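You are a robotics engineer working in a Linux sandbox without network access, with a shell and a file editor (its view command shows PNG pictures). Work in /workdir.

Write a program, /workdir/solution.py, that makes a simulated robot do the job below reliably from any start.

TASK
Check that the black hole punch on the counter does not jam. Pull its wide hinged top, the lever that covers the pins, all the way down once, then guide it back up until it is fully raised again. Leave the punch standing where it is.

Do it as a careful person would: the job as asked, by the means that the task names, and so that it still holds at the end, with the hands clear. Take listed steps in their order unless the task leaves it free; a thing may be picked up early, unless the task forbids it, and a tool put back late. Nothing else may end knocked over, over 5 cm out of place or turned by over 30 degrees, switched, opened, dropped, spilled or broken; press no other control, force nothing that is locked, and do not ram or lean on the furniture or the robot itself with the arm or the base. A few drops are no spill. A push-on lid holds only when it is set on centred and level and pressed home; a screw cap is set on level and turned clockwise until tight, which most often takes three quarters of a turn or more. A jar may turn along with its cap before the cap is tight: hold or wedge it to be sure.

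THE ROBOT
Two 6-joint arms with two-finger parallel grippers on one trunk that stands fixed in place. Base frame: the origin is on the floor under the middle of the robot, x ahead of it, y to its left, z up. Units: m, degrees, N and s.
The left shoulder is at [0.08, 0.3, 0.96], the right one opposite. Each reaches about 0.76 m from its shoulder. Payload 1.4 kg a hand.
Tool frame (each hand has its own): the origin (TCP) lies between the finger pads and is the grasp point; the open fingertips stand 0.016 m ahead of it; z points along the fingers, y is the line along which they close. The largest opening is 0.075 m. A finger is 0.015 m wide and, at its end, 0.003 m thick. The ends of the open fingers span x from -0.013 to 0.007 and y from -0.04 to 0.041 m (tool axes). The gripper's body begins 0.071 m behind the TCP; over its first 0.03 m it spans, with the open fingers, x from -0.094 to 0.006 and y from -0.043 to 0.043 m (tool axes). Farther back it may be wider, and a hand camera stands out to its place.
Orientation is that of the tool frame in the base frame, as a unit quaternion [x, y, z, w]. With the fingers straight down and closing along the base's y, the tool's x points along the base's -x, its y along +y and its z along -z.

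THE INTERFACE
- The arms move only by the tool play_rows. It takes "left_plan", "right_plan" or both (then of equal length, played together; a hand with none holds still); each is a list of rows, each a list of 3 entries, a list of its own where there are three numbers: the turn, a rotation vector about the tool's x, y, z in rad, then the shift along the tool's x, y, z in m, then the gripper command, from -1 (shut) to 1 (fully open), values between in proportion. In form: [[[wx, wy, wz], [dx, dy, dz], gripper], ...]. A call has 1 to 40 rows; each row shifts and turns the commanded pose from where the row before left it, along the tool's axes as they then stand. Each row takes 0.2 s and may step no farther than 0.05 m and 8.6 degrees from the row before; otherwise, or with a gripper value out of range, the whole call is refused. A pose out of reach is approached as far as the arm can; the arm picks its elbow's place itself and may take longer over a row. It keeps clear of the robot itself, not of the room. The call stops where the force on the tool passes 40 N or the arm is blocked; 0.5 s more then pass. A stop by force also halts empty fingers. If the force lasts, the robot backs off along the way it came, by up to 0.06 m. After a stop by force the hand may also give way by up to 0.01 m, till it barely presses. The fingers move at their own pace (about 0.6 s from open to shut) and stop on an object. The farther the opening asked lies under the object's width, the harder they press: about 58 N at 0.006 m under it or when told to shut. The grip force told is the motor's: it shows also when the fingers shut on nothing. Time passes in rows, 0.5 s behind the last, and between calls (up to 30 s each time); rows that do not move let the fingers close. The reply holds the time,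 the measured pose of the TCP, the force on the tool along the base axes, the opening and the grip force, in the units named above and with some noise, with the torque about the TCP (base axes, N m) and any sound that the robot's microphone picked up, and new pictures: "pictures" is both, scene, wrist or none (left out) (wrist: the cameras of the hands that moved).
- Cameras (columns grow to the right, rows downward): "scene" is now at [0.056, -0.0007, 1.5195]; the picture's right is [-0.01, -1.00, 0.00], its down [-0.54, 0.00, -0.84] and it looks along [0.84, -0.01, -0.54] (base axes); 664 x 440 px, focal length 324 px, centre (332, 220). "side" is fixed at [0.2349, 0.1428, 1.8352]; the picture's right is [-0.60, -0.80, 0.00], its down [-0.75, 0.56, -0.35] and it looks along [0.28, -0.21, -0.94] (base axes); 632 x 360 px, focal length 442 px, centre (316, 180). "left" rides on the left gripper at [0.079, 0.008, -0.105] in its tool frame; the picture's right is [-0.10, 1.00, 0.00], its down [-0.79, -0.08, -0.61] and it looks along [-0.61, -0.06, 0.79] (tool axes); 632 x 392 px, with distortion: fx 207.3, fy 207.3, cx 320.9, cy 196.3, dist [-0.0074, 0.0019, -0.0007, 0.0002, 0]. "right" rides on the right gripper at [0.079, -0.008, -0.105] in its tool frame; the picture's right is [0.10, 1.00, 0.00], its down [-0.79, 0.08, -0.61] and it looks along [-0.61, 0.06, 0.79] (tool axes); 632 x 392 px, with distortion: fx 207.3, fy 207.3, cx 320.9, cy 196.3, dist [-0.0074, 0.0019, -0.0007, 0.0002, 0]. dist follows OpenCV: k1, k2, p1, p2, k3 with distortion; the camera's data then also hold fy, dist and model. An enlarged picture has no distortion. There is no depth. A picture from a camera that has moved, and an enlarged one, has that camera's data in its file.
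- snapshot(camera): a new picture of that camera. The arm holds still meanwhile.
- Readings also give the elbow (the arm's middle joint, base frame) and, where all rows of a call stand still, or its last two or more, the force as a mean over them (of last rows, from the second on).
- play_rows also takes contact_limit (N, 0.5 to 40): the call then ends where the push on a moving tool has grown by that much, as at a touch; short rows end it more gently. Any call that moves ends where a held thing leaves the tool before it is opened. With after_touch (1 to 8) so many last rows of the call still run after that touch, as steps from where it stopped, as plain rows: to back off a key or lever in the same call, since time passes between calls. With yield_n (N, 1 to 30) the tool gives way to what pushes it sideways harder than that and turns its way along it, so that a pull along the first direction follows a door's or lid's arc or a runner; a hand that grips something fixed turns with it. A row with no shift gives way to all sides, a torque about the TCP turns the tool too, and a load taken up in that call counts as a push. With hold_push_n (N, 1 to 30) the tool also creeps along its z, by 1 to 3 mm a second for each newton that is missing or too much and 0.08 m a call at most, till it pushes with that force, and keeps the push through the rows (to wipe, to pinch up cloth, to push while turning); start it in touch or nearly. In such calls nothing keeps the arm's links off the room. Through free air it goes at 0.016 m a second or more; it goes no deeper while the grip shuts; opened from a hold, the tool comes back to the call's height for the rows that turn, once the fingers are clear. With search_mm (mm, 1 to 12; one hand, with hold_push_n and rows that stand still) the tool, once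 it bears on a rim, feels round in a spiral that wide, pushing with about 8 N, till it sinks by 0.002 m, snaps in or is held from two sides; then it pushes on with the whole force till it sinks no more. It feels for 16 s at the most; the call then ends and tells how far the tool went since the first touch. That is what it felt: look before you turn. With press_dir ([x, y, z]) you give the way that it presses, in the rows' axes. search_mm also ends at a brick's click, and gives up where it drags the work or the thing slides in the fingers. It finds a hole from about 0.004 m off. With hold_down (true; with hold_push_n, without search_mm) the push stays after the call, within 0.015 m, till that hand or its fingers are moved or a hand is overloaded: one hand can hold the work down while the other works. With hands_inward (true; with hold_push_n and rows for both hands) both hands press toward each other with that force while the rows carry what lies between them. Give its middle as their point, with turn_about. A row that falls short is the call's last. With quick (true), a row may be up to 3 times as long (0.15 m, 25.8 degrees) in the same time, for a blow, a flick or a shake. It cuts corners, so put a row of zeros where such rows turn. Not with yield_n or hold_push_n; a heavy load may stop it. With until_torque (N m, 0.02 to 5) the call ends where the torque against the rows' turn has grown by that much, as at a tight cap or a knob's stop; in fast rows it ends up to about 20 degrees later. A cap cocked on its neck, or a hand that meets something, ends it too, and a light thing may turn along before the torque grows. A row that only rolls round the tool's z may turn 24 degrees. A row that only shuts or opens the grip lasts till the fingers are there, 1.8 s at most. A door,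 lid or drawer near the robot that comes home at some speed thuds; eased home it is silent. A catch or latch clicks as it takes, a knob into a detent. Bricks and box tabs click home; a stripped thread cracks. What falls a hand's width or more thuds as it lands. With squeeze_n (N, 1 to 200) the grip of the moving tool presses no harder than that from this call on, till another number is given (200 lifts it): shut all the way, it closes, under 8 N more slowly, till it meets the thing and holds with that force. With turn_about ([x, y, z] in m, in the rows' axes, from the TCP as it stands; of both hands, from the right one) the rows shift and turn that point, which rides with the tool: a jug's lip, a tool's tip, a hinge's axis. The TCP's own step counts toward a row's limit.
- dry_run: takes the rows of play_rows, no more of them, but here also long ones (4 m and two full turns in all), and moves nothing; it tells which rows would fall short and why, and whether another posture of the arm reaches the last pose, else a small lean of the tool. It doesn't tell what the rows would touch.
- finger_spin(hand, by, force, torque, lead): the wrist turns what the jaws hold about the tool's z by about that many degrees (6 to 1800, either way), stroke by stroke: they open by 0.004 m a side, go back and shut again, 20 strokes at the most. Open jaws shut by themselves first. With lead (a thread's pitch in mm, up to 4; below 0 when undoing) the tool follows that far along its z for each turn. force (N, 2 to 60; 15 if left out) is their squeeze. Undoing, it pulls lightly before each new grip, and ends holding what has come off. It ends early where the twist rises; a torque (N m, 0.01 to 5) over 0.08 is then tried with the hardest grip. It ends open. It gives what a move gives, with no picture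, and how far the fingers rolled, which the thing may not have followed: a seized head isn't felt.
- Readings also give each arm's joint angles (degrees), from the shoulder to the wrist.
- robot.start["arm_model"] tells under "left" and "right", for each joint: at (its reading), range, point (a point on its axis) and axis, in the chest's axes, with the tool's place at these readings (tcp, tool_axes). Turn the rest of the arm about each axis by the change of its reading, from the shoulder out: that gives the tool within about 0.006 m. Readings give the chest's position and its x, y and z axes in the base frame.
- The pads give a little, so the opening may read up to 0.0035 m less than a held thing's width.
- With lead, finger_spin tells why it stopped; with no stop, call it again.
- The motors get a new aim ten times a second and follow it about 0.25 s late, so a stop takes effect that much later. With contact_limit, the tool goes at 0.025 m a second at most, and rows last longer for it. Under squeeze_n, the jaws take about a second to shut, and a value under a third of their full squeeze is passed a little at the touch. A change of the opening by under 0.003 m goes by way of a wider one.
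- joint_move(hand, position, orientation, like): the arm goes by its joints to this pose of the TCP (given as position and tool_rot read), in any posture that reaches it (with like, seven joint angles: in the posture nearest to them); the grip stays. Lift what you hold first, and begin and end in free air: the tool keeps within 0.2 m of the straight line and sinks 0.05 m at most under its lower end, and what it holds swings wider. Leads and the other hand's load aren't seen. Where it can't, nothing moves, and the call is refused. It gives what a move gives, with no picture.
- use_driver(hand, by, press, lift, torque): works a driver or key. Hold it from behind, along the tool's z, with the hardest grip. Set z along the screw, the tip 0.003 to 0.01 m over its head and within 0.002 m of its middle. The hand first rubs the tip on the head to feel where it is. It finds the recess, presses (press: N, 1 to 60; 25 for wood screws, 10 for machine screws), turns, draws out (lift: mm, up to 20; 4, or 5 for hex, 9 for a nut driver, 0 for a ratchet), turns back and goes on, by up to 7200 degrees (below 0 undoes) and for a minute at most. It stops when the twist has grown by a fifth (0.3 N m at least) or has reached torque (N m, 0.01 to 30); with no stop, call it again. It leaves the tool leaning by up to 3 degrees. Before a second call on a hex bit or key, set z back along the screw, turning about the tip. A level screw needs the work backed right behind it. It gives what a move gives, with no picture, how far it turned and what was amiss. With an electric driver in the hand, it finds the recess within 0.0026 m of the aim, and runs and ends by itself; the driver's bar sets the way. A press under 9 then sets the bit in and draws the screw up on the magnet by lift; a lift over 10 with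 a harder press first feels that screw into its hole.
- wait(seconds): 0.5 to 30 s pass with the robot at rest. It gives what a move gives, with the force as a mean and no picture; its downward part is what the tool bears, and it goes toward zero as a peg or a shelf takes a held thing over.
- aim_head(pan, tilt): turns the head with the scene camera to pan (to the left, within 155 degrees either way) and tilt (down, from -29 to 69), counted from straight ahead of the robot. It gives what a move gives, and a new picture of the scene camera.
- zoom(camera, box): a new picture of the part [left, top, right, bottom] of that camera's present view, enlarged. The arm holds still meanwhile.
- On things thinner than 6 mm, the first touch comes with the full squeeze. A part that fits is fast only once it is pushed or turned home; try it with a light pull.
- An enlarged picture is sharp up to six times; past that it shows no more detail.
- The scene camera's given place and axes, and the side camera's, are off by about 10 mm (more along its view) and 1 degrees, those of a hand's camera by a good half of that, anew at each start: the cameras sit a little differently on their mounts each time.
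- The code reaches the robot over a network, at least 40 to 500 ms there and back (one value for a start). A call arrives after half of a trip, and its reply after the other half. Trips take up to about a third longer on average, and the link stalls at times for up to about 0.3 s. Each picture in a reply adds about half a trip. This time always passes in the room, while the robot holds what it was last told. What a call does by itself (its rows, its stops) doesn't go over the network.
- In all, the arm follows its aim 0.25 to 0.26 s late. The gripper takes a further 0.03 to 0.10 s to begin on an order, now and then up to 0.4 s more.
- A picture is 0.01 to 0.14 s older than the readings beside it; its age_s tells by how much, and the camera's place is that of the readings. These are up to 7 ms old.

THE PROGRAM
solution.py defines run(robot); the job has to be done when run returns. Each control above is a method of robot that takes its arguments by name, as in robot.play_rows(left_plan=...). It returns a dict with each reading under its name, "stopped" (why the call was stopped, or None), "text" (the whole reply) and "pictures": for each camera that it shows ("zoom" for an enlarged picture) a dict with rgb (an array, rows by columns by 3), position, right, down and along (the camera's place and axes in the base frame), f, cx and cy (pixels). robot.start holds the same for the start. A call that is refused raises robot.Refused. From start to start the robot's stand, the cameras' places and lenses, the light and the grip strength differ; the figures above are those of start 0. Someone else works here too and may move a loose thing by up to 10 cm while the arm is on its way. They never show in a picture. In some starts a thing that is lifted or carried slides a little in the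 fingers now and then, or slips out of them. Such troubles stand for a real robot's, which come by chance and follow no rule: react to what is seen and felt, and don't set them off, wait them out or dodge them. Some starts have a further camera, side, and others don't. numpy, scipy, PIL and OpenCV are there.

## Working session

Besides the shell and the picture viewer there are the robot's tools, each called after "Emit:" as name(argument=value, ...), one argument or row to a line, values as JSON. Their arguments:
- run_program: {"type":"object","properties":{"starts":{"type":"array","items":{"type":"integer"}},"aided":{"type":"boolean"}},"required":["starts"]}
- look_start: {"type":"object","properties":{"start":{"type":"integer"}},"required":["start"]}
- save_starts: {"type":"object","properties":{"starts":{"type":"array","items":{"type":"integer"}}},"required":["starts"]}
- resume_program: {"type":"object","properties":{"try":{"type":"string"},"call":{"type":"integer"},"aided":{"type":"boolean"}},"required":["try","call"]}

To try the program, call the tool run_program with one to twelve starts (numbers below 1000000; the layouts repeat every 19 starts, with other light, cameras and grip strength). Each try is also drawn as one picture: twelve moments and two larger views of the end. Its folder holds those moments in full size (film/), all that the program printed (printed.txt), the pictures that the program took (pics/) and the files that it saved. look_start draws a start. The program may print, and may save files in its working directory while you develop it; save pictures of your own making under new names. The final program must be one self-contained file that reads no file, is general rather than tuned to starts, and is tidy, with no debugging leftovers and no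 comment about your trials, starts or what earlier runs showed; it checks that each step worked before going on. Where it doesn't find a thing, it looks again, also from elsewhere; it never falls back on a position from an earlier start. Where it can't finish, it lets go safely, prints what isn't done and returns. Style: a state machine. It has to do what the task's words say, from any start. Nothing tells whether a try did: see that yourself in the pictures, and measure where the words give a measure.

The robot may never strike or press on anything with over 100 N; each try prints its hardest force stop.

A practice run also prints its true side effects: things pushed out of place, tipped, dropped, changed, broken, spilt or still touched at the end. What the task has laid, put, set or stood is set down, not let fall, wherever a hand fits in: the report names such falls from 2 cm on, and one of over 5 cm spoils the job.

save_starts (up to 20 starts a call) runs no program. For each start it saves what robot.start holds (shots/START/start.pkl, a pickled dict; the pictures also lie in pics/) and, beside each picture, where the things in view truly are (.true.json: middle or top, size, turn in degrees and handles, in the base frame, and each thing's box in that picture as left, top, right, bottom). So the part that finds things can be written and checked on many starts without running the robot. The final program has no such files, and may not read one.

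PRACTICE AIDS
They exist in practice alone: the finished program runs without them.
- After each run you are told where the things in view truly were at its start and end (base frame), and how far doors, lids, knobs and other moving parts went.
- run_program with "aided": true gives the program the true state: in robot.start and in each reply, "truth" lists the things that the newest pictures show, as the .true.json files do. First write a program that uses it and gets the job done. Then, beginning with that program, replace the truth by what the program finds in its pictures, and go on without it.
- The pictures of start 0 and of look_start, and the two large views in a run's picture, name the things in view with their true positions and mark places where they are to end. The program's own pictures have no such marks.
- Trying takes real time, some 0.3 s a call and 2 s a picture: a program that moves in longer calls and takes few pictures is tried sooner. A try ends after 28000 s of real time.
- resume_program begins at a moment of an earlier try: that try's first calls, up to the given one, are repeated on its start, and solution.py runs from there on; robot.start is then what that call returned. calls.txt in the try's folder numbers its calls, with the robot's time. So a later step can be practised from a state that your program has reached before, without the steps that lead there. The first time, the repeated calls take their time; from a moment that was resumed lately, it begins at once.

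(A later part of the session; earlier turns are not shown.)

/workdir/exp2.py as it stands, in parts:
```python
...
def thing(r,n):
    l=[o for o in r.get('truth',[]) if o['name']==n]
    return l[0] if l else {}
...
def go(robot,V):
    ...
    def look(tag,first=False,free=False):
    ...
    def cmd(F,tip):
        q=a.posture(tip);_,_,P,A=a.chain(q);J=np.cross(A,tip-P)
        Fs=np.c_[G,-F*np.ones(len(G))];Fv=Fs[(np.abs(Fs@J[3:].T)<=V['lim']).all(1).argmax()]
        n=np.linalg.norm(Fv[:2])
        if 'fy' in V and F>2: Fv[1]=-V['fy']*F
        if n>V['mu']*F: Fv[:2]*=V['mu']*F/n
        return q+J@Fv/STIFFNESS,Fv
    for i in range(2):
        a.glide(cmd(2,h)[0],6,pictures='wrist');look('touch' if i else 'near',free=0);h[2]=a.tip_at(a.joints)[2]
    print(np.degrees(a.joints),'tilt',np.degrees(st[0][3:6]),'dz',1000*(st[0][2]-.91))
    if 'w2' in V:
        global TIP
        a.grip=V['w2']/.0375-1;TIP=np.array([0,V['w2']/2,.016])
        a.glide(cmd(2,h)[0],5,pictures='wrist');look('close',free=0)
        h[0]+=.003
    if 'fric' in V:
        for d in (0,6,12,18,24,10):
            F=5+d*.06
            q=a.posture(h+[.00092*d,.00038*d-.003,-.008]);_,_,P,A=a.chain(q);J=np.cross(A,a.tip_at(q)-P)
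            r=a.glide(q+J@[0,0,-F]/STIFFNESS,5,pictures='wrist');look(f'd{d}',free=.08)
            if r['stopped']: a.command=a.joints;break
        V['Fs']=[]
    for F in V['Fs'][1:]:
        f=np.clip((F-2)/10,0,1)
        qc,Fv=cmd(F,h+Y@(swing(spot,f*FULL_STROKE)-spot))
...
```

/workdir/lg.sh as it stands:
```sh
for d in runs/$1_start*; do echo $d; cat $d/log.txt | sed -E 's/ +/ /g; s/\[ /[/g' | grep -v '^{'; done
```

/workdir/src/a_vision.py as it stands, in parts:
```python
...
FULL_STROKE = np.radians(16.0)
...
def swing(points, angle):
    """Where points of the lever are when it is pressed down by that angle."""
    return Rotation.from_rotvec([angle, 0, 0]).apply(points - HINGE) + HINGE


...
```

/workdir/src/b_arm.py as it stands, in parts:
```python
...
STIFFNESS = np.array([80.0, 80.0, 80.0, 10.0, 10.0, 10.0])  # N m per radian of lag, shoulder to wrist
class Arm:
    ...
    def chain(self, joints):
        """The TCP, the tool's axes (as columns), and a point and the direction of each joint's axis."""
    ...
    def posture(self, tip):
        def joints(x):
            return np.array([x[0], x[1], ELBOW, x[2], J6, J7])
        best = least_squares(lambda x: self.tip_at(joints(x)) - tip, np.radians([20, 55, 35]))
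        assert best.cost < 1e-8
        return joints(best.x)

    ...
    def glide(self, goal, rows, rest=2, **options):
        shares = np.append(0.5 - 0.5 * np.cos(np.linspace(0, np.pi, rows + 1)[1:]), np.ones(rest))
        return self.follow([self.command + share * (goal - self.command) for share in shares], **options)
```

Emit:
run_program(
  starts=[1,4,7],
  aided=true,
)

```text
start 1: the program ran to its end; ended at 39 s after 14 calls; force stops 0; side effects: none; picture: runs/018_start1/film.png
truly, at the start (base frame, m): hole punch lever middle [0.72, 0.02, 0.968], turned to -0.0 degrees (shut 0.0, open 16.0); kitchen scale tare button middle [0.672, -0.275, 0.929], slid to -0.0 (shut 0.0, open 0.002); marker pen middle [0.698, 0.38, 0.919], turned -20.0 degrees; button middle [0.698, -0.5, 0.912], turned 0.0 degrees; kitchen scale middle [0.758, -0.22, 0.919], turned -90.0 degrees; hole punch middle [0.72, 0.03, 0.929], turned 0.0 degrees; wire handle middle [0.82, 0.228, 0.935], turned to 0.0 degrees (shut 0.0, open 155.0); clip jaw middle [0.834, 0.246, 0.935], turned to -0.0 degrees (shut 0.0, open 38.0)
truly, at the end (base frame, m): hole punch lever middle [0.721, 0.02, 0.968], turned to -0.0 degrees (shut 0.0, open 16.0); hole punch middle [0.721, 0.031, 0.929], turned 0.0 degrees; kitchen scale middle [0.758, -0.22, 0.919], turned -90.0 degrees; kitchen scale tare button middle [0.672, -0.275, 0.929], slid to -0.0 (shut 0.0, open 0.002); marker pen middle [0.698, 0.38, 0.919], turned -20.0 degrees; wire handle middle [0.82, 0.228, 0.935], turned to 0.0 degrees (shut 0.0, open 155.0); wire handle middle [0.855, 0.222, 0.935], turned to 0.0 degrees (shut 0.0, open 155.0); binder clip middle [0.841, 0.244, 0.935], turned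 80.0 degrees; clip jaw middle [0.834, 0.246, 0.935], turned to -0.0 degrees (shut 0.0, open 38.0); box lid middle [0.998, 0.1, 1.007], turned -85.0 degrees; gift box middle [0.998, 0.1, 0.958], turned -85.0 degrees
truly, parts that move: hole punch lever turns from 0 (shut) to 16 (open) degrees: -0 at the start, -0 to 10.4 on the way, -0 at the end; kitchen scale tare button slides from 0 (shut) to 2 (open) mm: -0 at the start, -0 to -0 on the way, -0 at the end; wire handle turns from 0 (shut) to 155 (open) degrees: 0 at the start, 0 to 0 on the way, 0 at the end; clip jaw turns from 0 (shut) to 38 (open) degrees: -0 at the start, -0 to -0 on the way, -0 at the end; wire handle turns from 0 (shut) to 155 (open) degrees: 0 at the start, 0 to 0 on the way, 0 at the end; wire handle turns from 0 (shut) to 155 (open) degrees: 0 at the start, 0 to 0 on the way, 0 at the end

start 4: the program ran to its end; ended at 49 s after 20 calls; force stops 0; side effects: none; picture: runs/018_start4/film.png
truly, at the start (base frame, m): hole punch lever middle [0.72, 0.02, 0.968], turned to -0.0 degrees (shut 0.0, open 16.0); kitchen scale tare button middle [0.672, -0.275, 0.929], slid to -0.0 (shut 0.0, open 0.002); marker pen middle [0.698, 0.38, 0.919], turned -20.0 degrees; button middle [0.698, -0.5, 0.912], turned 0.0 degrees; kitchen scale middle [0.758, -0.22, 0.919], turned -90.0 degrees; hole punch middle [0.72, 0.03, 0.929], turned 0.0 degrees; wire handle middle [0.82, 0.228, 0.935], turned to 0.0 degrees (shut 0.0, open 155.0); clip jaw middle [0.834, 0.246, 0.935], turned to -0.0 degrees (shut 0.0, open 38.0)
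truly, at the end (base frame, m): hole punch lever middle [0.721, 0.02, 0.968], turned to -0.0 degrees (shut 0.0, open 16.0); hole punch middle [0.721, 0.03, 0.929], turned 0.0 degrees; kitchen scale middle [0.758, -0.22, 0.919], turned -90.0 degrees; kitchen scale tare button middle [0.672, -0.275, 0.929], slid to -0.0 (shut 0.0, open 0.002); marker pen middle [0.698, 0.38, 0.919], turned -20.0 degrees; wire handle middle [0.82, 0.228, 0.935], turned to 0.0 degrees (shut 0.0, open 155.0); wire handle middle [0.855, 0.222, 0.935], turned to 0.0 degrees (shut 0.0, open 155.0); binder clip middle [0.841, 0.244, 0.935], turned 80.0 degrees; clip jaw middle [0.834, 0.246, 0.935], turned to -0.0 degrees (shut 0.0, open 38.0); box lid middle [0.998, 0.1, 1.007], turned -85.0 degrees; gift box middle [0.998, 0.1, 0.958], turned -85.0 degrees
truly, parts that move: hole punch lever turns from 0 (shut) to 16 (open) degrees: -0 at the start, -0 to 15.3 on the way, -0 at the end; kitchen scale tare button slides from 0 (shut) to 2 (open) mm: -0 at the start, -0 to -0 on the way, -0 at the end; wire handle turns from 0 (shut) to 155 (open) degrees: 0 at the start, 0 to 0 on the way, 0 at the end; clip jaw turns from 0 (shut) to 38 (open) degrees: -0 at the start, -0 to -0 on the way, -0 at the end; wire handle turns from 0 (shut) to 155 (open) degrees: 0 at the start, 0 to 0 on the way, 0 at the end; wire handle turns from 0 (shut) to 155 (open) degrees: 0 at the start, 0 to 0 on the way, 0 at the end

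start 7: the program ran to its end; ended at 48 s after 18 calls; force stops 0; side effects: none; picture: runs/018_start7/film.png
truly, at the start (base frame, m): hole punch lever middle [0.72, 0.02, 0.968], turned to -0.0 degrees (shut 0.0, open 16.0); kitchen scale tare button middle [0.672, -0.275, 0.929], slid to -0.0 (shut 0.0, open 0.002); marker pen middle [0.698, 0.38, 0.919], turned -20.0 degrees; button middle [0.698, -0.5, 0.912], turned 0.0 degrees; kitchen scale middle [0.758, -0.22, 0.919], turned -90.0 degrees; hole punch middle [0.72, 0.03, 0.929], turned 0.0 degrees; wire handle middle [0.82, 0.228, 0.935], turned to 0.0 degrees (shut 0.0, open 155.0); clip jaw middle [0.834, 0.246, 0.935], turned to -0.0 degrees (shut 0.0, open 38.0)
truly, at the end (base frame, m): hole punch lever middle [0.721, 0.022, 0.968], turned to -0.0 degrees (shut 0.0, open 16.0); hole punch middle [0.721, 0.033, 0.929], turned 1.0 degrees; kitchen scale middle [0.758, -0.22, 0.919], turned -90.0 degrees; kitchen scale tare button middle [0.672, -0.275, 0.929], slid to -0.0 (shut 0.0, open 0.002); marker pen middle [0.698, 0.38, 0.919], turned -20.0 degrees; wire handle middle [0.82, 0.228, 0.935], turned to 0.0 degrees (shut 0.0, open 155.0); wire handle middle [0.855, 0.222, 0.935], turned to 0.0 degrees (shut 0.0, open 155.0); binder clip middle [0.841, 0.244, 0.935], turned 80.0 degrees; clip jaw middle [0.834, 0.246, 0.935], turned to -0.0 degrees (shut 0.0, open 38.0); box lid middle [0.998, 0.1, 1.007], turned -85.0 degrees; gift box middle [0.998, 0.1, 0.958], turned -85.0 degrees
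truly, parts that move: hole punch lever turns from 0 (shut) to 16 (open) degrees: -0 at the start, -0 to 15.8 on the way, -0 at the end; kitchen scale tare button slides from 0 (shut) to 2 (open) mm: -0 at the start, -0 to -0 on the way, -0 at the end; wire handle turns from 0 (shut) to 155 (open) degrees: 0 at the start, 0 to 0 on the way, 0 at the end; clip jaw turns from 0 (shut) to 38 (open) degrees: -0 at the start, -0 to -0 on the way, -0 at the end; wire handle turns from 0 (shut) to 155 (open) degrees: 0 at the start, 0 to 0 on the way, 0 at the end; wire handle turns from 0 (shut) to 155 (open) degrees: 0 at the start, 0 to 0 on the way, 0 at the end
```

```bash
cd /workdir && bash lg.sh 018
```

```text
runs/018_start1
touch s0.98 lev -0.0 seen 0.6 on [-1.5 -1. 5.3] h 5.2 dq [-0. 1. 1.1 1.3 0. -0.4] [0.72, 0.03] 0.0
[21.5 53.7 39.5 35. 90.3 90. ] tilt [-0.4 -4.8 -0.3] dz 19.563445391870605
F5 1.3 s0.98 lev 4.2 seen 4.6 on [0.9 2.7 5.1] h 5.7 dq [-0.2 2.7 0.3 5.9 0.7 -0.8] [0.72, 0.03] 0.0
F7 3.7 s0.98 lev 5.9 seen 6.1 on [4.2 0.7 5.3] h 5.1 dq [-0.2 2.9 2.1 5.7 1.3 -1. ] [0.72, 0.03] 0.0
F9 6.0 s0.96 lev 8.8 seen 8.8 on [7.8 3. 5. ] h 5.2 dq [-0.1 3.5 2.2 7.4 1.6 -1. ] [0.72, 0.03] 0.0
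F11 8.2 s0.95 lev 10.4 seen 10.2 on [14.2 1.7 5.2] h 4.7 dq [-0.2 4.1 2.9 8.6 1.9 -1.3] [0.72, 0.03] 0.0
F13 10.4 s0.99 lev 0.3 seen 0.7 on [24. -0.2 5.2] h 3.7 dq [-0.4 5.6 3.1 13.2 3.2 -2.2] [0.721, 0.031] STOP 0.0
up s0.99 lev -0.0 seen -0.1 on [-43.7 -22.5 15.2] h 13.7 dq [0.2 -2.8 2.3 -3.9 -1. 0. ] [0.721, 0.031] 0.0
runs/018_start4
touch s0.93 lev -0.0 seen -0.3 on [-2.5 2. 3.9] h 4.6 dq [-0.1 1.5 -0.2 2.4 0.3 -0.4] [0.72, 0.03] 0.04
[21.5 54.8 40.8 37.3 90. 90. ] tilt [-1.4 -0.4 1.2] dz 2.9937912829053337
close s0.98 lev 0.3 seen 0.0 on [-0.6 2.1 3.6] h 4.2 dq [-0.1 1. 0.5 2.6 0.3 -0.4] [0.72, 0.03] 0.0202
F5 1.3 s0.96 lev 3.4 seen 3.2 on [1.4 4.9 3.2] h 4.3 dq [-0.4 2.6 1.1 5.1 0.8 -0.8] [0.72, 0.03] 0.0204
F7 3.7 s0.96 lev 8.3 seen 8.3 on [3.6 6.8 2.1] h 3.5 dq [-0.4 3.3 0.9 6.3 1.3 -0.8] [0.72, 0.03] 0.0207
F9 6.0 s0.99 lev 9.2 seen 9.3 on [4.2 6.4 1.7] h 3.0 dq [-0.6 4.2 1.6 6.2 2.5 -0.8] [0.72, 0.03] 0.021
F11 8.3 s0.98 lev 12.7 seen 12.9 on [4.3 6.8 1. ] h 2.4 dq [-0.7 4.7 2.5 6. 3.3 -0.6] [0.72, 0.03] 0.0213
F13 10.6 s0.98 lev 14.1 seen 14.3 on [4.4 7. 1. ] h 2.4 dq [-0.8 5.7 2.7 6.3 3.8 -0.7] [0.72, 0.03] 0.0216
F14 11.8 s0.99 lev 14.9 seen 15.0 on [4.4 7.1 0.6] h 2.0 dq [-0.6 6.3 2.3 6.9 4. -0.7] [0.721, 0.03] 0.0216
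F15 12.9 s0.99 lev 15.3 seen 15.3 on [4.8 7.2 0.5] h 1.9 dq [-0.5 6.5 2.9 6.6 4.1 -0.7] [0.721, 0.031] THUD 0.0216
F8 4.9 s0.99 lev 9.5 seen 9.6 on [4.7 6.7 1.4] h 2.6 dq [-0.4 2.7 3. 5.3 2. -0.8] [0.721, 0.031] 0.0213
F0 0.0 s1.00 lev -0.0 seen -0.2 on [2.1 5.5 3.2] h 4.4 dq [-0.1 0.1 -0.9 1.9 1. -0.1] [0.721, 0.03] STOP 0.0202
up s0.99 lev -0.0 seen -0.1 on [-38.9 -14.5 30.4] h 31.2 dq [0. -0.6 0. -0.3 -0.1 0.1] [0.721, 0.03] 0.0451
runs/018_start7
touch s0.99 lev -0.0 seen -0.1 on [-1.8 -0.4 3.7] h 3.8 dq [-0. 1.2 0.6 1.7 0.2 -0.4] [0.72, 0.03] 0.04
[21.3 54. 40. 40.1 90.1 90. ] tilt [0.1 -1.6 1.5] dz 8.966075404443385
F5 1.1 s0.99 lev 3.8 seen 3.6 on [-1.3 0.6 3.7] h 3.9 dq [0. 2.3 1.8 4. 0.9 -0.7] [0.72, 0.03] 0.0403
F7 3.4 s0.99 lev 6.8 seen 6.6 on [-0.4 0.9 3.7] h 4.0 dq [-0.1 3.4 1.4 5.2 1.5 -0.9] [0.72, 0.031] 0.0403
F9 5.5 s0.99 lev 10.2 seen 10.0 on [0.7 1.7 3.8] h 4.1 dq [-0.1 3.9 2.5 5. 2.2 -0.8] [0.72, 0.031] 0.0403
F11 7.6 s0.97 lev 12.1 seen 11.8 on [3.5 2.3 3.2] h 3.5 dq [-0.2 4.6 2.8 6. 2.7 -0.9] [0.721, 0.032] 0.0403
F13 9.8 s0.97 lev 15.4 seen 15.0 on [5.8 3.4 3.1] h 3.5 dq [-0.2 5.3 2.5 7.7 3.1 -1.1] [0.721, 0.032] THUD 0.0403
F14 10.9 s0.97 lev 14.9 seen 14.5 on [6.4 3.8 3. ] h 3.5 dq [-0.2 5.4 3.6 7.3 3.7 -1.1] [0.721, 0.032] 0.0403
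F15 12.0 s0.97 lev 15.8 seen 15.3 on [7.2 4. 2.9] h 3.3 dq [-0.2 5.7 3.9 7.4 3.9 -1. ] [0.721, 0.032] 0.0403
F8 4.5 s0.98 lev 9.0 seen 8.7 on [7.8 3.1 3.2] h 3.4 dq [-0.1 2.7 2.1 7.9 2. -1.2] [0.721, 0.032] 0.0403
F0 0.0 s0.98 lev -0.0 seen -0.1 on [1.4 -2.2 4.9] h 4.2 dq [0.2 -0.8 1.6 -0.5 0.1 -0.3] [0.721, 0.033] 0.04
up s0.92 lev -0.0 seen -0.5 on [-38.7 -16.7 26.1] h 25.9 dq [0.2 -1.7 0.9 -0.1 0.1 0. ] [0.721, 0.033] 0.04
```

```bash
cd /workdir && python3 - <<'EOF'
import pickle,glob,numpy as np
for f in sorted(glob.glob('runs/0*/out.pkl')):
    o=pickle.load(open(f,'rb'))
    if not isinstance(o,list): continue
    prev=None;mx=0
    for it in o:
        if len(it)!=2 or not isinstance(it[1],dict): continue
        t,r=it
        if 'right_ft_force' in r: mx=max(mx,np.linalg.norm(r['right_ft_force']))
        if r.get('stopped') and f>='runs/012': print(f[5:-8],t,'dt',round(r['time']-prev['time'],1),r['stopped'][:150])
        if 'time' in r: prev=r
    if f>='runs/014': print('   ',f[5:-8],'maxF',round(mx))
o=pickle.load(open('runs/014_start10/out.pkl','rb'))
print([r['text'] for t,r in o if r['stopped']][0])
EOF
cat runs/014_start10/calls.txt | cut -c1-200
```

```text
012_start1 F12 dt 2.7 stopped in row 7 (right hand): the arm was blocked (hand on something outside); the commanded pose is now the measured one
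014_start1 F14 11.5 dt 2.9 stopped in row 7 (right hand): the arm was blocked (hand on something outside); the commanded pose is now the measured one
    014_start1 maxF 11
014_start10 F9 4.8 dt 2.6 stopped in row 7 (right hand): the arm was blocked (hand on something outside); the commanded pose is now the measured one
    014_start10 maxF 7
014_start4 F11 7.4 dt 2.7 stopped in row 7 (right hand): the arm was blocked (hand on something outside); the commanded pose is now the measured one
    014_start4 maxF 9
014_start7 F11 7.6 dt 2.8 stopped in row 7 (right hand): the arm was blocked (hand on something outside); the commanded pose is now the measured one
    014_start7 maxF 13
015_start10 F9 5.7 dt 2.6 stopped in row 7 (right hand): the arm was blocked; the commanded pose is now the measured one
015_start10 up dt 1.5 stopped in row 5 (right hand): the held thing left the tool; the commanded pose is now the measured one
    015_start10 maxF 8
    015_start3 maxF 15
015_start4 F11 7.9 dt 2.7 stopped in row 7 (right hand): the arm was blocked; the commanded pose is now the measured one
015_start4 up dt 1.5 stopped in row 4 (right hand): the held thing left the tool; the commanded pose is now the measured one
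    015_start4 maxF 11
    016_start1 maxF 10
    016_start3 maxF 10
    016_start6 maxF 8
    017_start1 maxF 10
    017_start10 maxF 11
    017_start4 maxF 11
018_start1 F13 10.4 dt 2.9 stopped in row 7 (right hand): the arm was blocked (hand on something outside); the commanded pose is now the measured one
    018_start1 maxF 10
018_start4 F0 0.0 dt 2.3 stopped in row 7 (right hand): the held thing left the tool; the commanded pose is now the measured one
    018_start4 maxF 16
    018_start7 maxF 14
time: 28.7
left_position: [0.3982, 0.301, 0.8856]
left_tool_rot: [-0.001, 1.0, -0.003, 0.003]
left_ft_force: [-0.7, -0.2, -0.3]
left_mean force: [0.34, 0.19, 0.14]
left_ft_torque: [-0.01, -0.01, 0.01]
left_width: 0.0749
left_grip_force: 0.1
left_joint angles: [-0.3, 26.7, 0.0, 93.1, 59.9, 89.7, -0.2]
left_elbow: [0.199, 0.3011, 1.1959]
right_position: [0.6907, -0.0077, 0.9826]
right_tool_rot: [0.509, 0.739, 0.367, 0.246]
right_ft_force: [3.1, 2.6, 1.6]
right_mean force: [-4.3, -1.02, 6.85]
right_ft_torque: [-0.02, 0.02, 0.0]
right_width: 0.0
right_grip_force: 40.0
right_joint angles: [21.1, 63.1, 0.0, 29.5, 34.9, 89.6, 90.5]
right_elbow: [0.2982, -0.208, 1.079]
right joints allow a turn about the tool's z of: [20.0, -10.0]
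chest position: [-0.0002, -0.0, 0.9599]
chest axes: [[1.0, 0.0, 0.0001], [0.0, 1.0, 0.0], [-0.0001, 0.0, 1.0]]
head pan, tilt: [6.1, 26.1]
stops so far: 1
stopped in row 7 (right hand): the arm was blocked (hand on something outside); the commanded pose is now the measured one
1 5.1 s play_rows
2 5.9 s joint_move
3 10.1 s play_rows
4 12.5 s play_rows
5 14.8 s play_rows
6 17.1 s play_rows
7 19.4 s play_rows
8 21.8 s play_rows
9 23.9 s play_rows
10 26.1 s play_rows
11 28.7 s play_rows
12 31.4 s play_rows
```

```bash
cd /workdir && for n in 009 010 011; do d=$(ls -d runs/${n}_start* | head -1); sed -n '/^def run/,$p' $d/solution.py | tail -n +12 | cut -c1-200; for d in runs/${n}_start*; do echo $d; cat $d/log.txt 2>/dev/null | sed -E 's/ t .*lev/ lev/; s/.stops so far.*(row [0-9]+).*blocked.*/BLOCKED \1/; s/\[0\.[67].*0\.929\]//; s/Fv.*dq/dq/' | tr '\n' ' ' | sed -E 's/(F[0-9]|jm|up|near|over|touch)/\n\1/g; s/ +/ /g' | grep -vE '^(up|near|jm|over|touch)' | cut -c1-260; echo; done; done
```

```text
    h=np.array(thing(s,'hole punch lever')['handles'][0])+[-0.02,0.0,0]
    best=[]
    for pitch in (25,30,35,40):
        for az in range(20,70,5):
            R=ori(az,pitch,90);tip=h+[0,0,0.01];q,e=k.ik(tip-0.014*R[:,2],R)
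            if e<1e-3 and q[3]>np.radians(32):
                F,J=force(k,q,tip,14);best.append((np.hypot(*F[:2]),az,pitch))
    _,az,pitch=min(best);R=ori(az,pitch,90);print(min(best))
    a.go(h+[-0.02,-0.02,0.08]-0.014*R[:,2],R,hold=3,tag='over',pictures='wrist')
    h=np.array(thing(a.last,'hole punch lever')['handles'][0])+[-0.02,0.0,0]
    a.go(h+[0,0,0.03]-0.014*R[:,2],R,step=0.01,hold=3,tag='near',pictures='wrist')
    def cmd(F):
        f=np.clip((F-2)/9,0,1)
        tip=h+[0,-0.007*f,0.014-0.028*f]
        q,e=k.ik(tip-0.014*R[:,2],R)
        Fv,J=force(k,q,tip,F)
        qc=q.copy();qc[k.idx]+=J@Fv/K
        return qc,Fv,tip
    for F in (2,5,8,10,11,12,13,14,15,12,10,8,5,2,0):
        qc,Fv,tip=cmd(F)
        r=a.go(*k.fk(qc),step=0.01,hold=2,tag=f'F{F}',pictures='wrist' if F in (2,15) else 'none')
        p,B=a.meas()
        print('    Fv',Fv,'dq',(np.degrees(qc)-r['right_joint angles']).round(1),'tip',(1000*(p+0.014*B[:,2]-h)).round(1))
        if F==15:
            zoom(robot,'scene',sc,c,0.09,'s1');zoom(robot,'side',s['pictures']['side'],c,0.09,'side1')
        if r['stopped']: a.p,a.R=a.meas();break
    a.go(h+[-0.02,-0.02,0.08]-0.014*R[:,2],R,hold=3,tag='over')
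    save();sys.stdout.close();sys.stdout=so
runs/009_start1

F2 lev 1.1 [3.54, 0.88, 3.1] [] dq [ 0.1 1.1 0. 1. 3.7 0.5 -0.3] tip [ 3.4 0.9 22.7] 
F5 lev 5.1 [-1.01, -0.32, 5.34] [] dq [-0. 2.8 0. 2. 6.5 0.8 -1.1] tip [ 1.2 -0.5 14.5] 
F8 lev 11.6 [2.29, 0.69, 8.7] [] dq [-0.1 4.1 0. 2.7 10.1 1.1 -1.7] tip [ 2.5 -2.6 3.3] 
F10 lev 0.6 [4.91, 1.98, 10.62] [BLOCKED row 5 dq [-0.3 5.8 0. 2.8 15.1 2.4 -2.3] tip [12. 0.7 23.7] 

runs/009_start2

F2 lev -0.0 [4.08, -0.46, 1.8] [] dq [ 0.2 0.9 0. -0.4 0.1 0.2 -0. ] tip [-2.1 -3.6 4.6] 
F5 lev 1.4 [0.36, -0.08, 4.51] [] dq [ 0.1 1.9 0. 0.8 2.4 1.6 -0.7] tip [-0.9 -5.4 -6.6] 
F8 lev 7.6 [1.81, 0.07, 7.24] [] dq [ 0. 3.3 0. 1.5 4.8 2.9 -1.2] tip [ -0.5 -7.8 -16.3] 
F10 lev 10.6 [-4.19, -0.4, 8.03] [] dq [ 0.1 4.3 0. 1.8 6.5 4.1 -2.3] tip [ -0.3 -8.5 -20.9] 
F11 lev 11.9 [1.93, -0.01, 10.47] [] dq [-0. 4.8 0. 1.8 7.4 4.7 -2.7] tip [ -0.5 -9.3 -22.9] 
F12 lev 12.9 [-4.41, -0.52, 10.3] [] dq [-0. 4.9 0. 2.8 7.2 5.1 -2.7] tip [ -0.5 -9.4 -24.6] 
F13 lev 1.1 [-0.39, -0.35, 12.15] [BLOCKED row 3 dq [ 0.1 5.8 0. 3.3 10.7 8.1 -4.1] tip [ 2.6 -6.5 -6.5] 

runs/009_start3

F2 lev -0.0 [5.39, 0.4, 1.61] [] dq [ 0.1 0.4 0. 0.5 0. 0.4 -0.3] tip [-1.2 -3.3 4.3] 
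F5 lev 3.8 [5.31, 1.07, 4.84] [] dq [ 0.1 2.6 0. -0.3 4.9 1.7 -0.9] tip [ 0.3 -4.5 -3. ] 
F8 lev 8.1 [-0.13, 0.5, 7.1] [] dq [-0. 3.8 0. 1.2 6.7 3. -1.7] tip [ 0.6 -6.5 -10.2] 
F10 lev 10.2 [-5.42, -0.3, 8.59] [] dq [ 0. 4.4 0. 2.7 7.5 4.1 -2.3] tip [ 0.9 -7.9 -13.9] 
F11 lev 0.7 [-1.24, 0.0, 10.99] [BLOCKED row 4 dq [ 0.1 5.3 0. 3.6 10.9 6.2 -3.9] tip [ 2.8 -4.1 1.6] 

    h=np.array(thing(s,'hole punch lever')['handles'][0])+[-0.03,0.0,0]
    best=[]
    for pitch in (25,30,35,38,41,44,47,50):
        for az in range(20,70,5):
            R=ori(az,pitch,90);tip=h+[0,0,0.01];q,e=k.ik(tip-0.014*R[:,2],R)
            if e<1e-3 and q[3]>np.radians(22):
                F,J=force(k,q,tip,13,0.9);best.append((np.hypot(*F[:2]),az,pitch))
    _,az,pitch=min(best);R=ori(az,pitch,90);print(min(best))
    a.go(h+[-0.02,-0.02,0.08]-0.014*R[:,2],R,hold=3,tag='over',pictures='wrist')
    h=np.array(thing(a.last,'hole punch lever')['handles'][0])+[-0.03,0.0,0]
    a.go(h+[0,0,0.03]-0.014*R[:,2],R,step=0.01,hold=3,tag='near',pictures='wrist')
    a.go(h+[0,0,-0.02]-0.014*R[:,2],R,step=0.01,hold=3,tag='touch')
    p,B=a.meas();h=p+0.014*B[:,2]
    def cmd(F):
        f=np.clip((F-2)/9,0,1)
        tip=h+[0,-0.007*f,-0.026*f]
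        q,e=k.ik(tip-0.014*R[:,2],R)
        Fv,J=force(k,q,tip,F,0.9)
        qc=q.copy();qc[k.idx]+=J@Fv/K
        return qc,Fv,tip
    for F in (2,5,7,9,10,11,12,13,14,15,12,9,6,3,0):
        qc,Fv,tip=cmd(F)
        r=a.go(*k.fk(qc),step=0.01,hold=2,tag=f'F{F}',pictures='wrist' if F in (2,15) else 'none')
        p,B=a.meas()
        print('    Fv',Fv,'dq',(np.degrees(qc)-r['right_joint angles']).round(1),'tip',(1000*(p+0.014*B[:,2]-h)).round(1))
        if F==15:
            zoom(robot,'scene',sc,c,0.09,'s1');zoom(robot,'side',s['pictures']['side'],c,0.09,'side1')
        if r['stopped']: a.p,a.R=a.meas();break
    a.go(h+[-0.02,-0.02,0.08]-0.014*R[:,2],R,hold=3,tag='over')
    save();sys.stdout.close();sys.stdout=so
runs/010_start1

F2 lev 4.0 [-10.96, -4.3, 1.17] [] dq [ 0.1 9.4 0. -12. 12.2 0.6 -0.3] tip [-1.2 -1.2 35.8] 
F5 lev 7.4 [3.7, 1.24, 5.74] [] dq [ 0. 8. 0. -9.9 12.6 1.1 -0.9] tip [-0.7 -3.9 -5.7] 
F7 lev 15.2 [-11.04, -3.97, 3.95] ['heard: thud'] dq [-0.1 9.2 0. -8.9 13.9 1.5 -1.2] tip [ 5.7 -6.3 -0.1] 
F9 lev 2.1 [-23.2, -8.44, -4.38] [] dq [-0.2 10.9 0. -9.5 16.7 2.5 -2.2] tip [12.3 -6.4 5.1] 
F10 lev 0.9 None ['stops so far: 1, the hardest at 40 N', 'stopped in row 2 (right hand): the force on the tool passed its limit at 40 N (the readings are from after the stop); the commanded pose is now the measured one'] dq [-0.2 10.6 0. -9.2 18. 3.9 -2.9] ti

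runs/010_start2

F2 lev -0.0 [4.41, 1.37, -0.32] [] dq [ 0.9 3. 0. -5.9 1.5 -0.9 2.4] tip [-17.4 -19. -25.1] 
F5 lev -0.0 [-0.63, 0.49, 0.81] [] dq [ 1. 4.2 0. -5.6 1.5 -0.8 2.7] tip [-27. -27.6 -44.1] 
F7 lev -0.0 [1.33, 0.36, 5.66] [] dq [ 1.1 5. 0. -4.7 2.1 0.4 2.2] tip [-28. -29.5 -48. ] 
F9 lev -0.0 [-4.24, -0.86, 7.34] [] dq [ 0.9 6.2 0. -4. 2. 2.1 2. ] tip [-27.5 -30. -48.8] 
F10 lev -0.0 [-4.17, -0.77, 8.54] [] dq [ 1.2 6.7 0. -4.1 2.4 3.2 1.9] tip [-27.5 -30.1 -49.2] 
F11 lev -0.0 [-2.07, -1.03, 11.26] [] dq [ 1.4 7.2 0. -3.6 2.1 3.7 1.8] tip [-27.7 -30. -49.5] 
F12 lev -0.0 [-3.13, -1.46, 12.1] [] dq [ 1.4 7.7 0. -3.8 2.5 3.7 1.8] tip [-28.4 -27.9 -49.5] 
F13 lev -0.0 [-8.87, -3.19, 11.34] [] dq [ 1.6 7.9 0. -3.2 2. 3.9 1.9] tip [-28.6 -27.3 -49.7] 
F14 lev -0.0 [-3.06, -3.24, 14.83] [] dq [ 1.9 8.4 0. -3.2 2.3 3.8 1.9] tip [-29. -27.1 -49.9] 
F15 lev -0.0 [-4.08, -4.02, 15.0] [] dq [ 2.1 8.8 0. -3.3 2.5 4.1 1.9] tip [-29.2 -27. -50.1] 
F12 lev -0.0 [-9.26, -2.8, 9.98] [] dq [ 1.5 7.5 0. -3.6 2.4 4. 1.8] tip [-28.7 -27.4 -49.7] 
F9 lev -0.0 [-4.74, -1.22, 5.92] [] dq [ 1.3 6.2 0. -4.6 3. 3.7 2. ] tip [-27.5 -29.8 -49. ] 
F6 lev -0.0 [-6.0, -1.45, 0.49] [] dq [ 1.4 4.8 0. -6.3 3.1 0.9 2.4] tip [-28.6 -28.7 -48. ] 
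F3 lev -0.0 [1.59, 0.03, -0.66] [] dq [ 1.5 3.6 0. -6.4 1.6 -1. 2.8] tip [-21.3 -27.5 -34.6] 
F0 lev -0.0 [0.13, -0.49, -2.69] [] dq [ 1.1 2.6 0. -6. 0.7 -1.2 3. ] tip [-13.1 -19.1 -15.2] 

runs/010_start3

F2 lev -0.0 [-9.31, -2.41, -0.65] [] dq [ 0.2 6. 0. -8.5 6.1 0. 1.1] tip [-7.9 -7.3 2. ] 
F5 lev 6.4 [4.29, 2.4, 6.03] [] dq [ 0.3 6.1 0. -5.7 8.6 1.1 0.6] tip [-5.3 -8.1 -7.8] 
F7 lev 8.4 [0.9, 1.85, 7.21] [] dq [ 0.3 6.4 0. -4. 9.1 2. 0.3] tip [ -1.8 -10.4 -11.7] 
F9 lev 11.0 [4.52, 2.92, 9.24] [] dq [ 0.3 7. 0. -3.8 11.2 2.4 0.2] tip [ 4.2 -10.3 -15.9] 
F10 lev 12.4 [3.93, 2.61, 10.18] [] dq [ 0.3 7.2 0. -3.5 11.9 2.7 0.1] tip [ 7.4 -11.8 -18.4] 
F11 lev 0.2 [0.24, 1.19, 9.74] [BLOCKED row 3 dq [ 0.2 8. 0. -1.9 14.2 4.2 -0.8] tip [14.5 -4.3 1.6] 

            q=np.array([5,68-e/2+dz,0,e,60-e/2,90,90.])
            a.go(*k.fk(np.radians(q)),step=0.04 if dz else 0.01,hold=2,tag=f'e{e}');rep(q)
        for i in range(3):
            a.last=robot.wait(seconds=0.5);a.log('wait');rep(q)
    save();sys.stdout.close();sys.stdout=so
runs/011_start1
```

```bash
cd /workdir && python3 - <<'EOF'
s=open('exp2.py').read()
s=s.replace("""    if 'fric' in V:
""","""    if 'blk' in V:
        for ratio,F0,dF,rest in ((0.1,7,.25,2),(0.1,7,.25,0),(.55,12,.35,2)):
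            last=''
            for F in np.arange(F0,22,dF):
                f=np.clip((F-2)/10,0,1);tip=h+Y@(swing(spot,f*FULL_STROKE)-spot)
                q=a.posture(tip);_,_,P,A=a.chain(q);J=np.cross(A,tip-P)
                r=a.glide(q+J@[.92*ratio*F,.38*ratio*F,-F]/STIFFNESS,8 if F==F0 else 1,rest=rest)
                p,R=a.chain(a.command)[:2];pm,Rm=a.pose;w=np.degrees(Rotation.from_matrix(R@Rm.T).as_rotvec())
                line=f"F{F:.2f} lev {thing(r,'hole punch lever').get('now')} dq {np.degrees(a.command-a.joints)} rot {np.linalg.norm(w):.2f} pos {1000*np.linalg.norm(p-pm):.0f} F {r['right_ft_force']}"
                if r['stopped']: print(last);print(line,r['stopped'][:50]);a.command=a.joints;break
                last=last.split('\\n')[-1]+'\\n'+line
            else: print(last)
            a.glide(a.posture(h+[0,0,.04]),8)
            p,R=a.chain(a.command)[:2];a.reply=robot.joint_move(hand='right',position=p.tolist(),orientation=Rotation.from_matrix(R).as_quat().tolist())
            a.glide(a.posture(h+[0,0,.015]),6);a.glide(cmd(2,h)[0],6,pictures='wrist');look('again',free=0)
        V['Fs']=[]
    if 'fric' in V:
""")
open('exp2.py','w').write(s)
EOF
cat > var.py <<'EOF'
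S=dict(w=.04,tip=[0,.02,.016],spot=(-.044,-.044),blk=1)
VAR={7.9:S,19.5:S,6.1:S}
EOF
cat src/a_vision.py src/b_arm.py exp2.py var.py > solution.py
```

```text
(no output)
```

Emit:
run_program(
  starts=[1,2,10],
  aided=true,
)

```text
start 1: the program ran to its end; ended at 119 s after 70 calls; force stops 0; side effects: none; picture: runs/019_start1/film.png
truly, at the start (base frame, m): hole punch lever middle [0.72, 0.02, 0.968], turned to -0.0 degrees (shut 0.0, open 16.0); kitchen scale tare button middle [0.672, -0.275, 0.929], slid to -0.0 (shut 0.0, open 0.002); marker pen middle [0.698, 0.38, 0.919], turned -20.0 degrees; button middle [0.698, -0.5, 0.912], turned 0.0 degrees; kitchen scale middle [0.758, -0.22, 0.919], turned -90.0 degrees; hole punch middle [0.72, 0.03, 0.929], turned 0.0 degrees; wire handle middle [0.82, 0.228, 0.935], turned to 0.0 degrees (shut 0.0, open 155.0); clip jaw middle [0.834, 0.246, 0.935], turned to -0.0 degrees (shut 0.0, open 38.0)
truly, at the end (base frame, m): hole punch lever middle [0.723, 0.022, 0.968], turned to -0.0 degrees (shut 0.0, open 16.0); hole punch middle [0.723, 0.033, 0.929], turned 1.0 degrees; kitchen scale middle [0.758, -0.22, 0.919], turned -90.0 degrees; kitchen scale tare button middle [0.672, -0.275, 0.929], slid to -0.0 (shut 0.0, open 0.002); marker pen middle [0.698, 0.38, 0.919], turned -20.0 degrees; wire handle middle [0.82, 0.228, 0.935], turned to 0.0 degrees (shut 0.0, open 155.0); wire handle middle [0.855, 0.222, 0.935], turned to 0.0 degrees (shut 0.0, open 155.0); binder clip middle [0.841, 0.244, 0.935], turned 80.0 degrees; clip jaw middle [0.834, 0.246, 0.935], turned to -0.0 degrees (shut 0.0, open 38.0); box lid middle [0.998, 0.1, 1.007], turned -85.0 degrees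; gift box middle [0.998, 0.1, 0.958], turned -85.0 degrees
truly, parts that move: hole punch lever turns from 0 (shut) to 16 (open) degrees: -0 at the start, -0 to 16 on the way, -0 at the end; kitchen scale tare button slides from 0 (shut) to 2 (open) mm: -0 at the start, -0 to -0 on the way, -0 at the end; wire handle turns from 0 (shut) to 155 (open) degrees: 0 at the start, 0 to 0 on the way, 0 at the end; clip jaw turns from 0 (shut) to 38 (open) degrees: -0 at the start, -0 to -0 on the way, -0 at the end; wire handle turns from 0 (shut) to 155 (open) degrees: 0 at the start, 0 to 0 on the way, 0 at the end; wire handle turns from 0 (shut) to 155 (open) degrees: 0 at the start, 0 to 0 on the way, 0 at the end

start 2: the program ran to its end; ended at 184 s after 141 calls; force stops 0; side effects: none; picture: runs/019_start2/film.png
truly, at the start (base frame, m): hole punch lever middle [0.67, -0.03, 0.968], turned to -0.0 degrees (shut 0.0, open 16.0); kitchen scale tare button middle [0.622, -0.325, 0.929], slid to -0.0 (shut 0.0, open 0.002); marker pen middle [0.648, 0.33, 0.919], turned -20.0 degrees; kitchen scale middle [0.708, -0.27, 0.919], turned -90.0 degrees; button middle [0.648, -0.55, 0.912], turned 0.0 degrees; wire handle middle [0.77, 0.178, 0.935], turned to 0.0 degrees (shut 0.0, open 155.0); backing card middle [0.678, 0.58, 0.91], turned -85.0 degrees; hole punch middle [0.67, -0.02, 0.929], turned 0.0 degrees; clip jaw middle [0.784, 0.196, 0.935], turned to -0.0 degrees (shut 0.0, open 38.0); binder clip middle [0.791, 0.194, 0.935], turned 80.0 degrees; wire handle middle [0.805, 0.172, 0.935], turned to 0.0 degrees (shut 0.0, open 155.0); top right counter drawer middle [0.774, -0.493, 0.778], slid to 0.0 (shut 0.0, open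 0.475)
truly, at the end (base frame, m): hole punch lever middle [0.672, -0.029, 0.968], turned to -0.0 degrees (shut 0.0, open 16.0); hole punch middle [0.672, -0.019, 0.929], turned 1.0 degrees; kitchen scale middle [0.708, -0.27, 0.919], turned -90.0 degrees; kitchen scale tare button middle [0.622, -0.325, 0.929], slid to -0.0 (shut 0.0, open 0.002); marker pen middle [0.648, 0.33, 0.919], turned -20.0 degrees; wire handle middle [0.77, 0.178, 0.935], turned to 0.0 degrees (shut 0.0, open 155.0); wire handle middle [0.805, 0.172, 0.935], turned to 0.0 degrees (shut 0.0, open 155.0); binder clip middle [0.791, 0.194, 0.935], turned 80.0 degrees; clip jaw middle [0.784, 0.196, 0.935], turned to -0.0 degrees (shut 0.0, open 38.0); backing card middle [0.678, 0.58, 0.91], turned -85.0 degrees; box lid middle [0.948, 0.05, 1.007], turned -85.0 degrees; gift box middle [0.948, 0.05, 0.958], turned -85.0 degrees
truly, parts that move: hole punch lever turns from 0 (shut) to 16 (open) degrees: -0 at the start, -0 to 16 on the way, -0 at the end; kitchen scale tare button slides from 0 (shut) to 2 (open) mm: -0 at the start, -0 to -0 on the way, -0 at the end; wire handle turns from 0 (shut) to 155 (open) degrees: 0 at the start, 0 to 0 on the way, 0 at the end; clip jaw turns from 0 (shut) to 38 (open) degrees: -0 at the start, -0 to -0 on the way, -0 at the end; wire handle turns from 0 (shut) to 155 (open) degrees: 0 at the start, 0 to 0 on the way, 0 at the end; top right counter drawer slides from 0 (shut) to 475 (open) mm: 0 at the start, 0 to 0 on the way, 0 at the end

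start 10: the program ran to its end; ended at 60 s after 27 calls; force stops 0; side effects: none; picture: runs/019_start10/film.png
truly, at the start (base frame, m): hole punch lever middle [0.72, 0.02, 0.968], turned to -0.0 degrees (shut 0.0, open 16.0); kitchen scale tare button middle [0.672, -0.275, 0.929], slid to -0.0 (shut 0.0, open 0.002); marker pen middle [0.698, 0.38, 0.919], turned -20.0 degrees; button middle [0.698, -0.5, 0.912], turned 0.0 degrees; kitchen scale middle [0.758, -0.22, 0.919], turned -90.0 degrees; hole punch middle [0.72, 0.03, 0.929], turned 0.0 degrees; wire handle middle [0.82, 0.228, 0.935], turned to 0.0 degrees (shut 0.0, open 155.0); clip jaw middle [0.834, 0.246, 0.935], turned to -0.0 degrees (shut 0.0, open 38.0)
truly, at the end (base frame, m): hole punch lever middle [0.721, 0.02, 0.968], turned to -0.0 degrees (shut 0.0, open 16.0); hole punch middle [0.721, 0.031, 0.929], turned 0.0 degrees; kitchen scale middle [0.758, -0.22, 0.919], turned -90.0 degrees; kitchen scale tare button middle [0.672, -0.275, 0.929], slid to -0.0 (shut 0.0, open 0.002); marker pen middle [0.698, 0.38, 0.919], turned -20.0 degrees; wire handle middle [0.82, 0.228, 0.935], turned to 0.0 degrees (shut 0.0, open 155.0); wire handle middle [0.855, 0.222, 0.935], turned to 0.0 degrees (shut 0.0, open 155.0); binder clip middle [0.841, 0.244, 0.935], turned 80.0 degrees; clip jaw middle [0.834, 0.246, 0.935], turned to -0.0 degrees (shut 0.0, open 38.0); box lid middle [0.998, 0.1, 1.007], turned -85.0 degrees; gift box middle [0.998, 0.1, 0.958], turned -85.0 degrees
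truly, parts that move: hole punch lever turns from 0 (shut) to 16 (open) degrees: -0 at the start, -0 to 8.7 on the way, -0 at the end; kitchen scale tare button slides from 0 (shut) to 2 (open) mm: -0 at the start, -0 to -0 on the way, -0 at the end; wire handle turns from 0 (shut) to 155 (open) degrees: 0 at the start, 0 to 0 on the way, 0 at the end; clip jaw turns from 0 (shut) to 38 (open) degrees: -0 at the start, -0 to -0 on the way, -0 at the end; wire handle turns from 0 (shut) to 155 (open) degrees: 0 at the start, 0 to 0 on the way, 0 at the end; wire handle turns from 0 (shut) to 155 (open) degrees: 0 at the start, 0 to 0 on the way, 0 at the end
```

```bash
cd /workdir && bash lg.sh 019
```

```text
runs/019_start1
touch s0.99 lev -0.0 seen 0.0 on [-2.7 0.2 4.4] h 4.7 dq [0. 1. 0.9 1.5 0.4 -0.3] [0.72, 0.03] 0.04
[21.7 53.5 39.7 40.1 89.9 89.9] tilt [0.2 -4.8 0.4] dz 19.485307108376592
F10.50 lev 14.2 dq [-0. 4.8 2.7 10.2 1.9 -1.7] rot 17.93 pos 106 F [0.7, 1.4, 10.0]
F10.75 lev 15.2 dq [-0.1 5.1 2.3 10.8 2. -1.8] rot 18.37 pos 108 F [2.1, 0.3, 11.5]
F11.00 lev -0.0 dq [0. 6.1 3.9 13. 3. -2.3] rot 23.29 pos 140 F [-0.4, -0.6, 1.9] stopped in row 3 (right hand): the arm was blocked
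again s0.99 lev -0.0 seen -0.0 on [-4.1 -2.8 3.9] h 3.6 dq [0. 1.2 0.8 1.1 0.1 -0.1] [0.721, 0.031] 0.04
F11.00 lev 15.8 dq [0.1 5.2 2.6 10.4 2.2 -1.8] rot 18.39 pos 110 F [5.7, 1.4, 12.3]
F11.25 lev 15.1 dq [0.1 5.1 3.4 10.2 2.4 -1.8] rot 18.73 pos 113 F [0.6, -0.1, 11.5]
F11.50 lev 0.1 dq [0.2 6.8 3.3 12.9 3.5 -2.3] rot 23.48 pos 142 F [-1.9, -1.4, 1.9] stopped in row 1 (right hand): the arm was blocked
again s0.99 lev 0.3 seen 0.2 on [-6.6 -4.6 3.6] h 3.0 dq [0. 1.7 -0.3 1.4 0. -0.3] [0.722, 0.032] 0.04
F15.50 lev 16.0 dq [-0.1 7.1 3.6 8.3 3.6 -1.3] rot 19.49 pos 131 F [-3.4, -2.4, 16.0]
F15.85 lev 16.0 dq [-0.1 7.2 3.9 8.2 3.7 -1.3] rot 19.67 pos 133 F [-9.5, -5.2, 14.5]
F16.20 lev 1.0 dq [0. 9.7 2.9 11.4 5.4 -1.5] rot 24.65 pos 163 F [-14.1, -5.8, -1.0] stopped in row 3 (right hand): the arm was blocked
again s0.99 lev -0.0 seen -0.1 on [-8.1 -3.7 3.5] h 3.3 dq [0.1 1.2 0.7 0.9 0.3 -0.3] [0.723, 0.033] 0.04
up s1.00 lev -0.0 seen 0.0 on [-41.4 -15.8 29.2] h 30.0 dq [-0. -1.1 0.2 0.5 -0.1 -0.1] [0.723, 0.033] 0.04
runs/019_start10
touch s0.93 lev -0.0 seen -0.3 on [-1.5 0.3 3.3] h 3.5 dq [-0. 1.1 0.5 1.7 0.2 -0.2] [0.72, 0.03] 0.04
[20.6 56.3 40.1 38.6 90.2 89.8] tilt [-0.6 3.4 -1. ] dz -17.35585262695405

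F7.00 lev -0.0 dq [-0.2 3.6 2.6 8.8 1.8 -1.4] rot 15.10 pos 90 F [4.1, 1.9, 1.5] stopped in row 10 (right hand): the arm was blocke
again s0.94 lev -0.0 seen -0.3 on [-2. -2.9 3. ] h 2.4 dq [-0. 1.7 -0.3 1.9 0.1 -0.3] [0.72, 0.03] 0.04
F7.25 lev 8.3 dq [-0.1 3.6 1.3 8.4 1. -0.9] rot 13.50 pos 79 F [4.6, 2.1, 7.1]
F7.50 lev 8.7 dq [-0.1 3.8 1.3 8.7 1.1 -1. ] rot 13.89 pos 82 F [3.5, 1.7, 7.1]
F7.75 lev 0.0 dq [-0.2 3.9 2.6 10.4 1.7 -1.6] rot 17.00 pos 100 F [4.0, 0.9, 3.4] stopped in row 1 (right hand): the arm was blocked
again s0.94 lev -0.0 seen -0.3 on [-1.8 -3.1 3.3] h 2.7 dq [0.1 1.2 0.9 1.1 0.1 -0.3] [0.721, 0.03] 0.04

F12.00 lev 0.7 dq [-0.3 5. 3.7 13.3 2.6 -2.1] rot 22.25 pos 133 F [2.5, 0.8, 3.6] stopped in row 10 (right hand): the arm was blocke
again s0.95 lev -0.0 seen -0.3 on [-2.8 -5.2 3.3] h 2.2 dq [0.1 1.5 0.4 1. 0.1 -0.3] [0.721, 0.031] 0.04
up s0.94 lev -0.0 seen -0.3 on [-35.5 -16.1 31.5] h 31.2 dq [0.1 -0.4 -0.5 1. -0.3 0.1] [0.721, 0.031] 0.04
runs/019_start2
touch s1.00 lev 0.0 seen -0.1 on [-1.2 -1.5 3.8] h 3.6 dq [-0.1 0.2 2.2 0.1 0.4 -0.1] [0.67, -0.02] 0.04
[17.6 51.5 38.4 59.8 90. 89.8] tilt [-1. 3.6 -0.7] dz -15.979600007508976
F14.00 lev 16.0 dq [0. 5.9 3.6 8.3 3.2 -1.2] rot 18.25 pos 104 F [-0.6, 0.3, 14.0]
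F14.25 lev 16.0 dq [-0.1 6. 3.8 8.4 3.3 -1.3] rot 18.60 pos 106 F [-0.5, -1.0, 15.1]
F14.50 lev 0.5 dq [0. 7. 5. 10.6 4.6 -1.7] rot 23.31 pos 132 F [0.1, -0.1, 3.3] stopped in row 3 (right hand): the arm was blocked
again s1.00 lev -0.0 seen 0.2 on [-6.5 -9.7 -10.4] h -12.4 dq [0.1 0.6 -0.2 0.2 -0.2 0. ] [0.672, -0.019] 0.04
F21.25 lev -0.0 dq [0. 7.4 4.5 8.7 4.4 -1.8] rot 21.22 pos 119 F [-0.4, -0.1, 18.3]
F21.50 lev -0.0 dq [0. 7. 5.6 8.2 4.3 -1.8] rot 21.29 pos 120 F [-0.9, -0.8, 18.4]
F21.75 lev -0.0 dq [0. 7.3 5.4 10.8 5.5 -2.3] rot 24.24 pos 131 F [5.3, 2.8, 2.0] stopped in row 1 (right hand): the arm was blocked
again s0.96 lev -0.0 seen 0.6 on [-5. -9.3 -6.3] h -8.3 dq [-0. 0.2 1.3 -0.6 -0.2 -0.1] [0.672, -0.019] 0.04
F21.45 lev -0.0 dq [-0.1 7. 3.2 0.8 4.2 -0.3] rot 12.00 pos 94 F [-4.1, -0.7, 19.5]
F21.80 lev -0.0 dq [-0.1 6.8 4.1 0.4 4.3 -0.3] rot 12.09 pos 96 F [-7.0, -3.0, 19.4]
again s0.97 lev -0.0 seen 0.4 on [-5.5 -9.3 -7.7] h -9.6 dq [0.1 0.8 -0.3 0.5 0. 0. ] [0.672, -0.019] 0.04
up s0.91 lev -0.0 seen 0.5 on [-37.2 -18.3 26.1] h 25.4 dq [0. -1.1 -0.3 0.7 0. 0.3] [0.672, -0.019] 0.04
```

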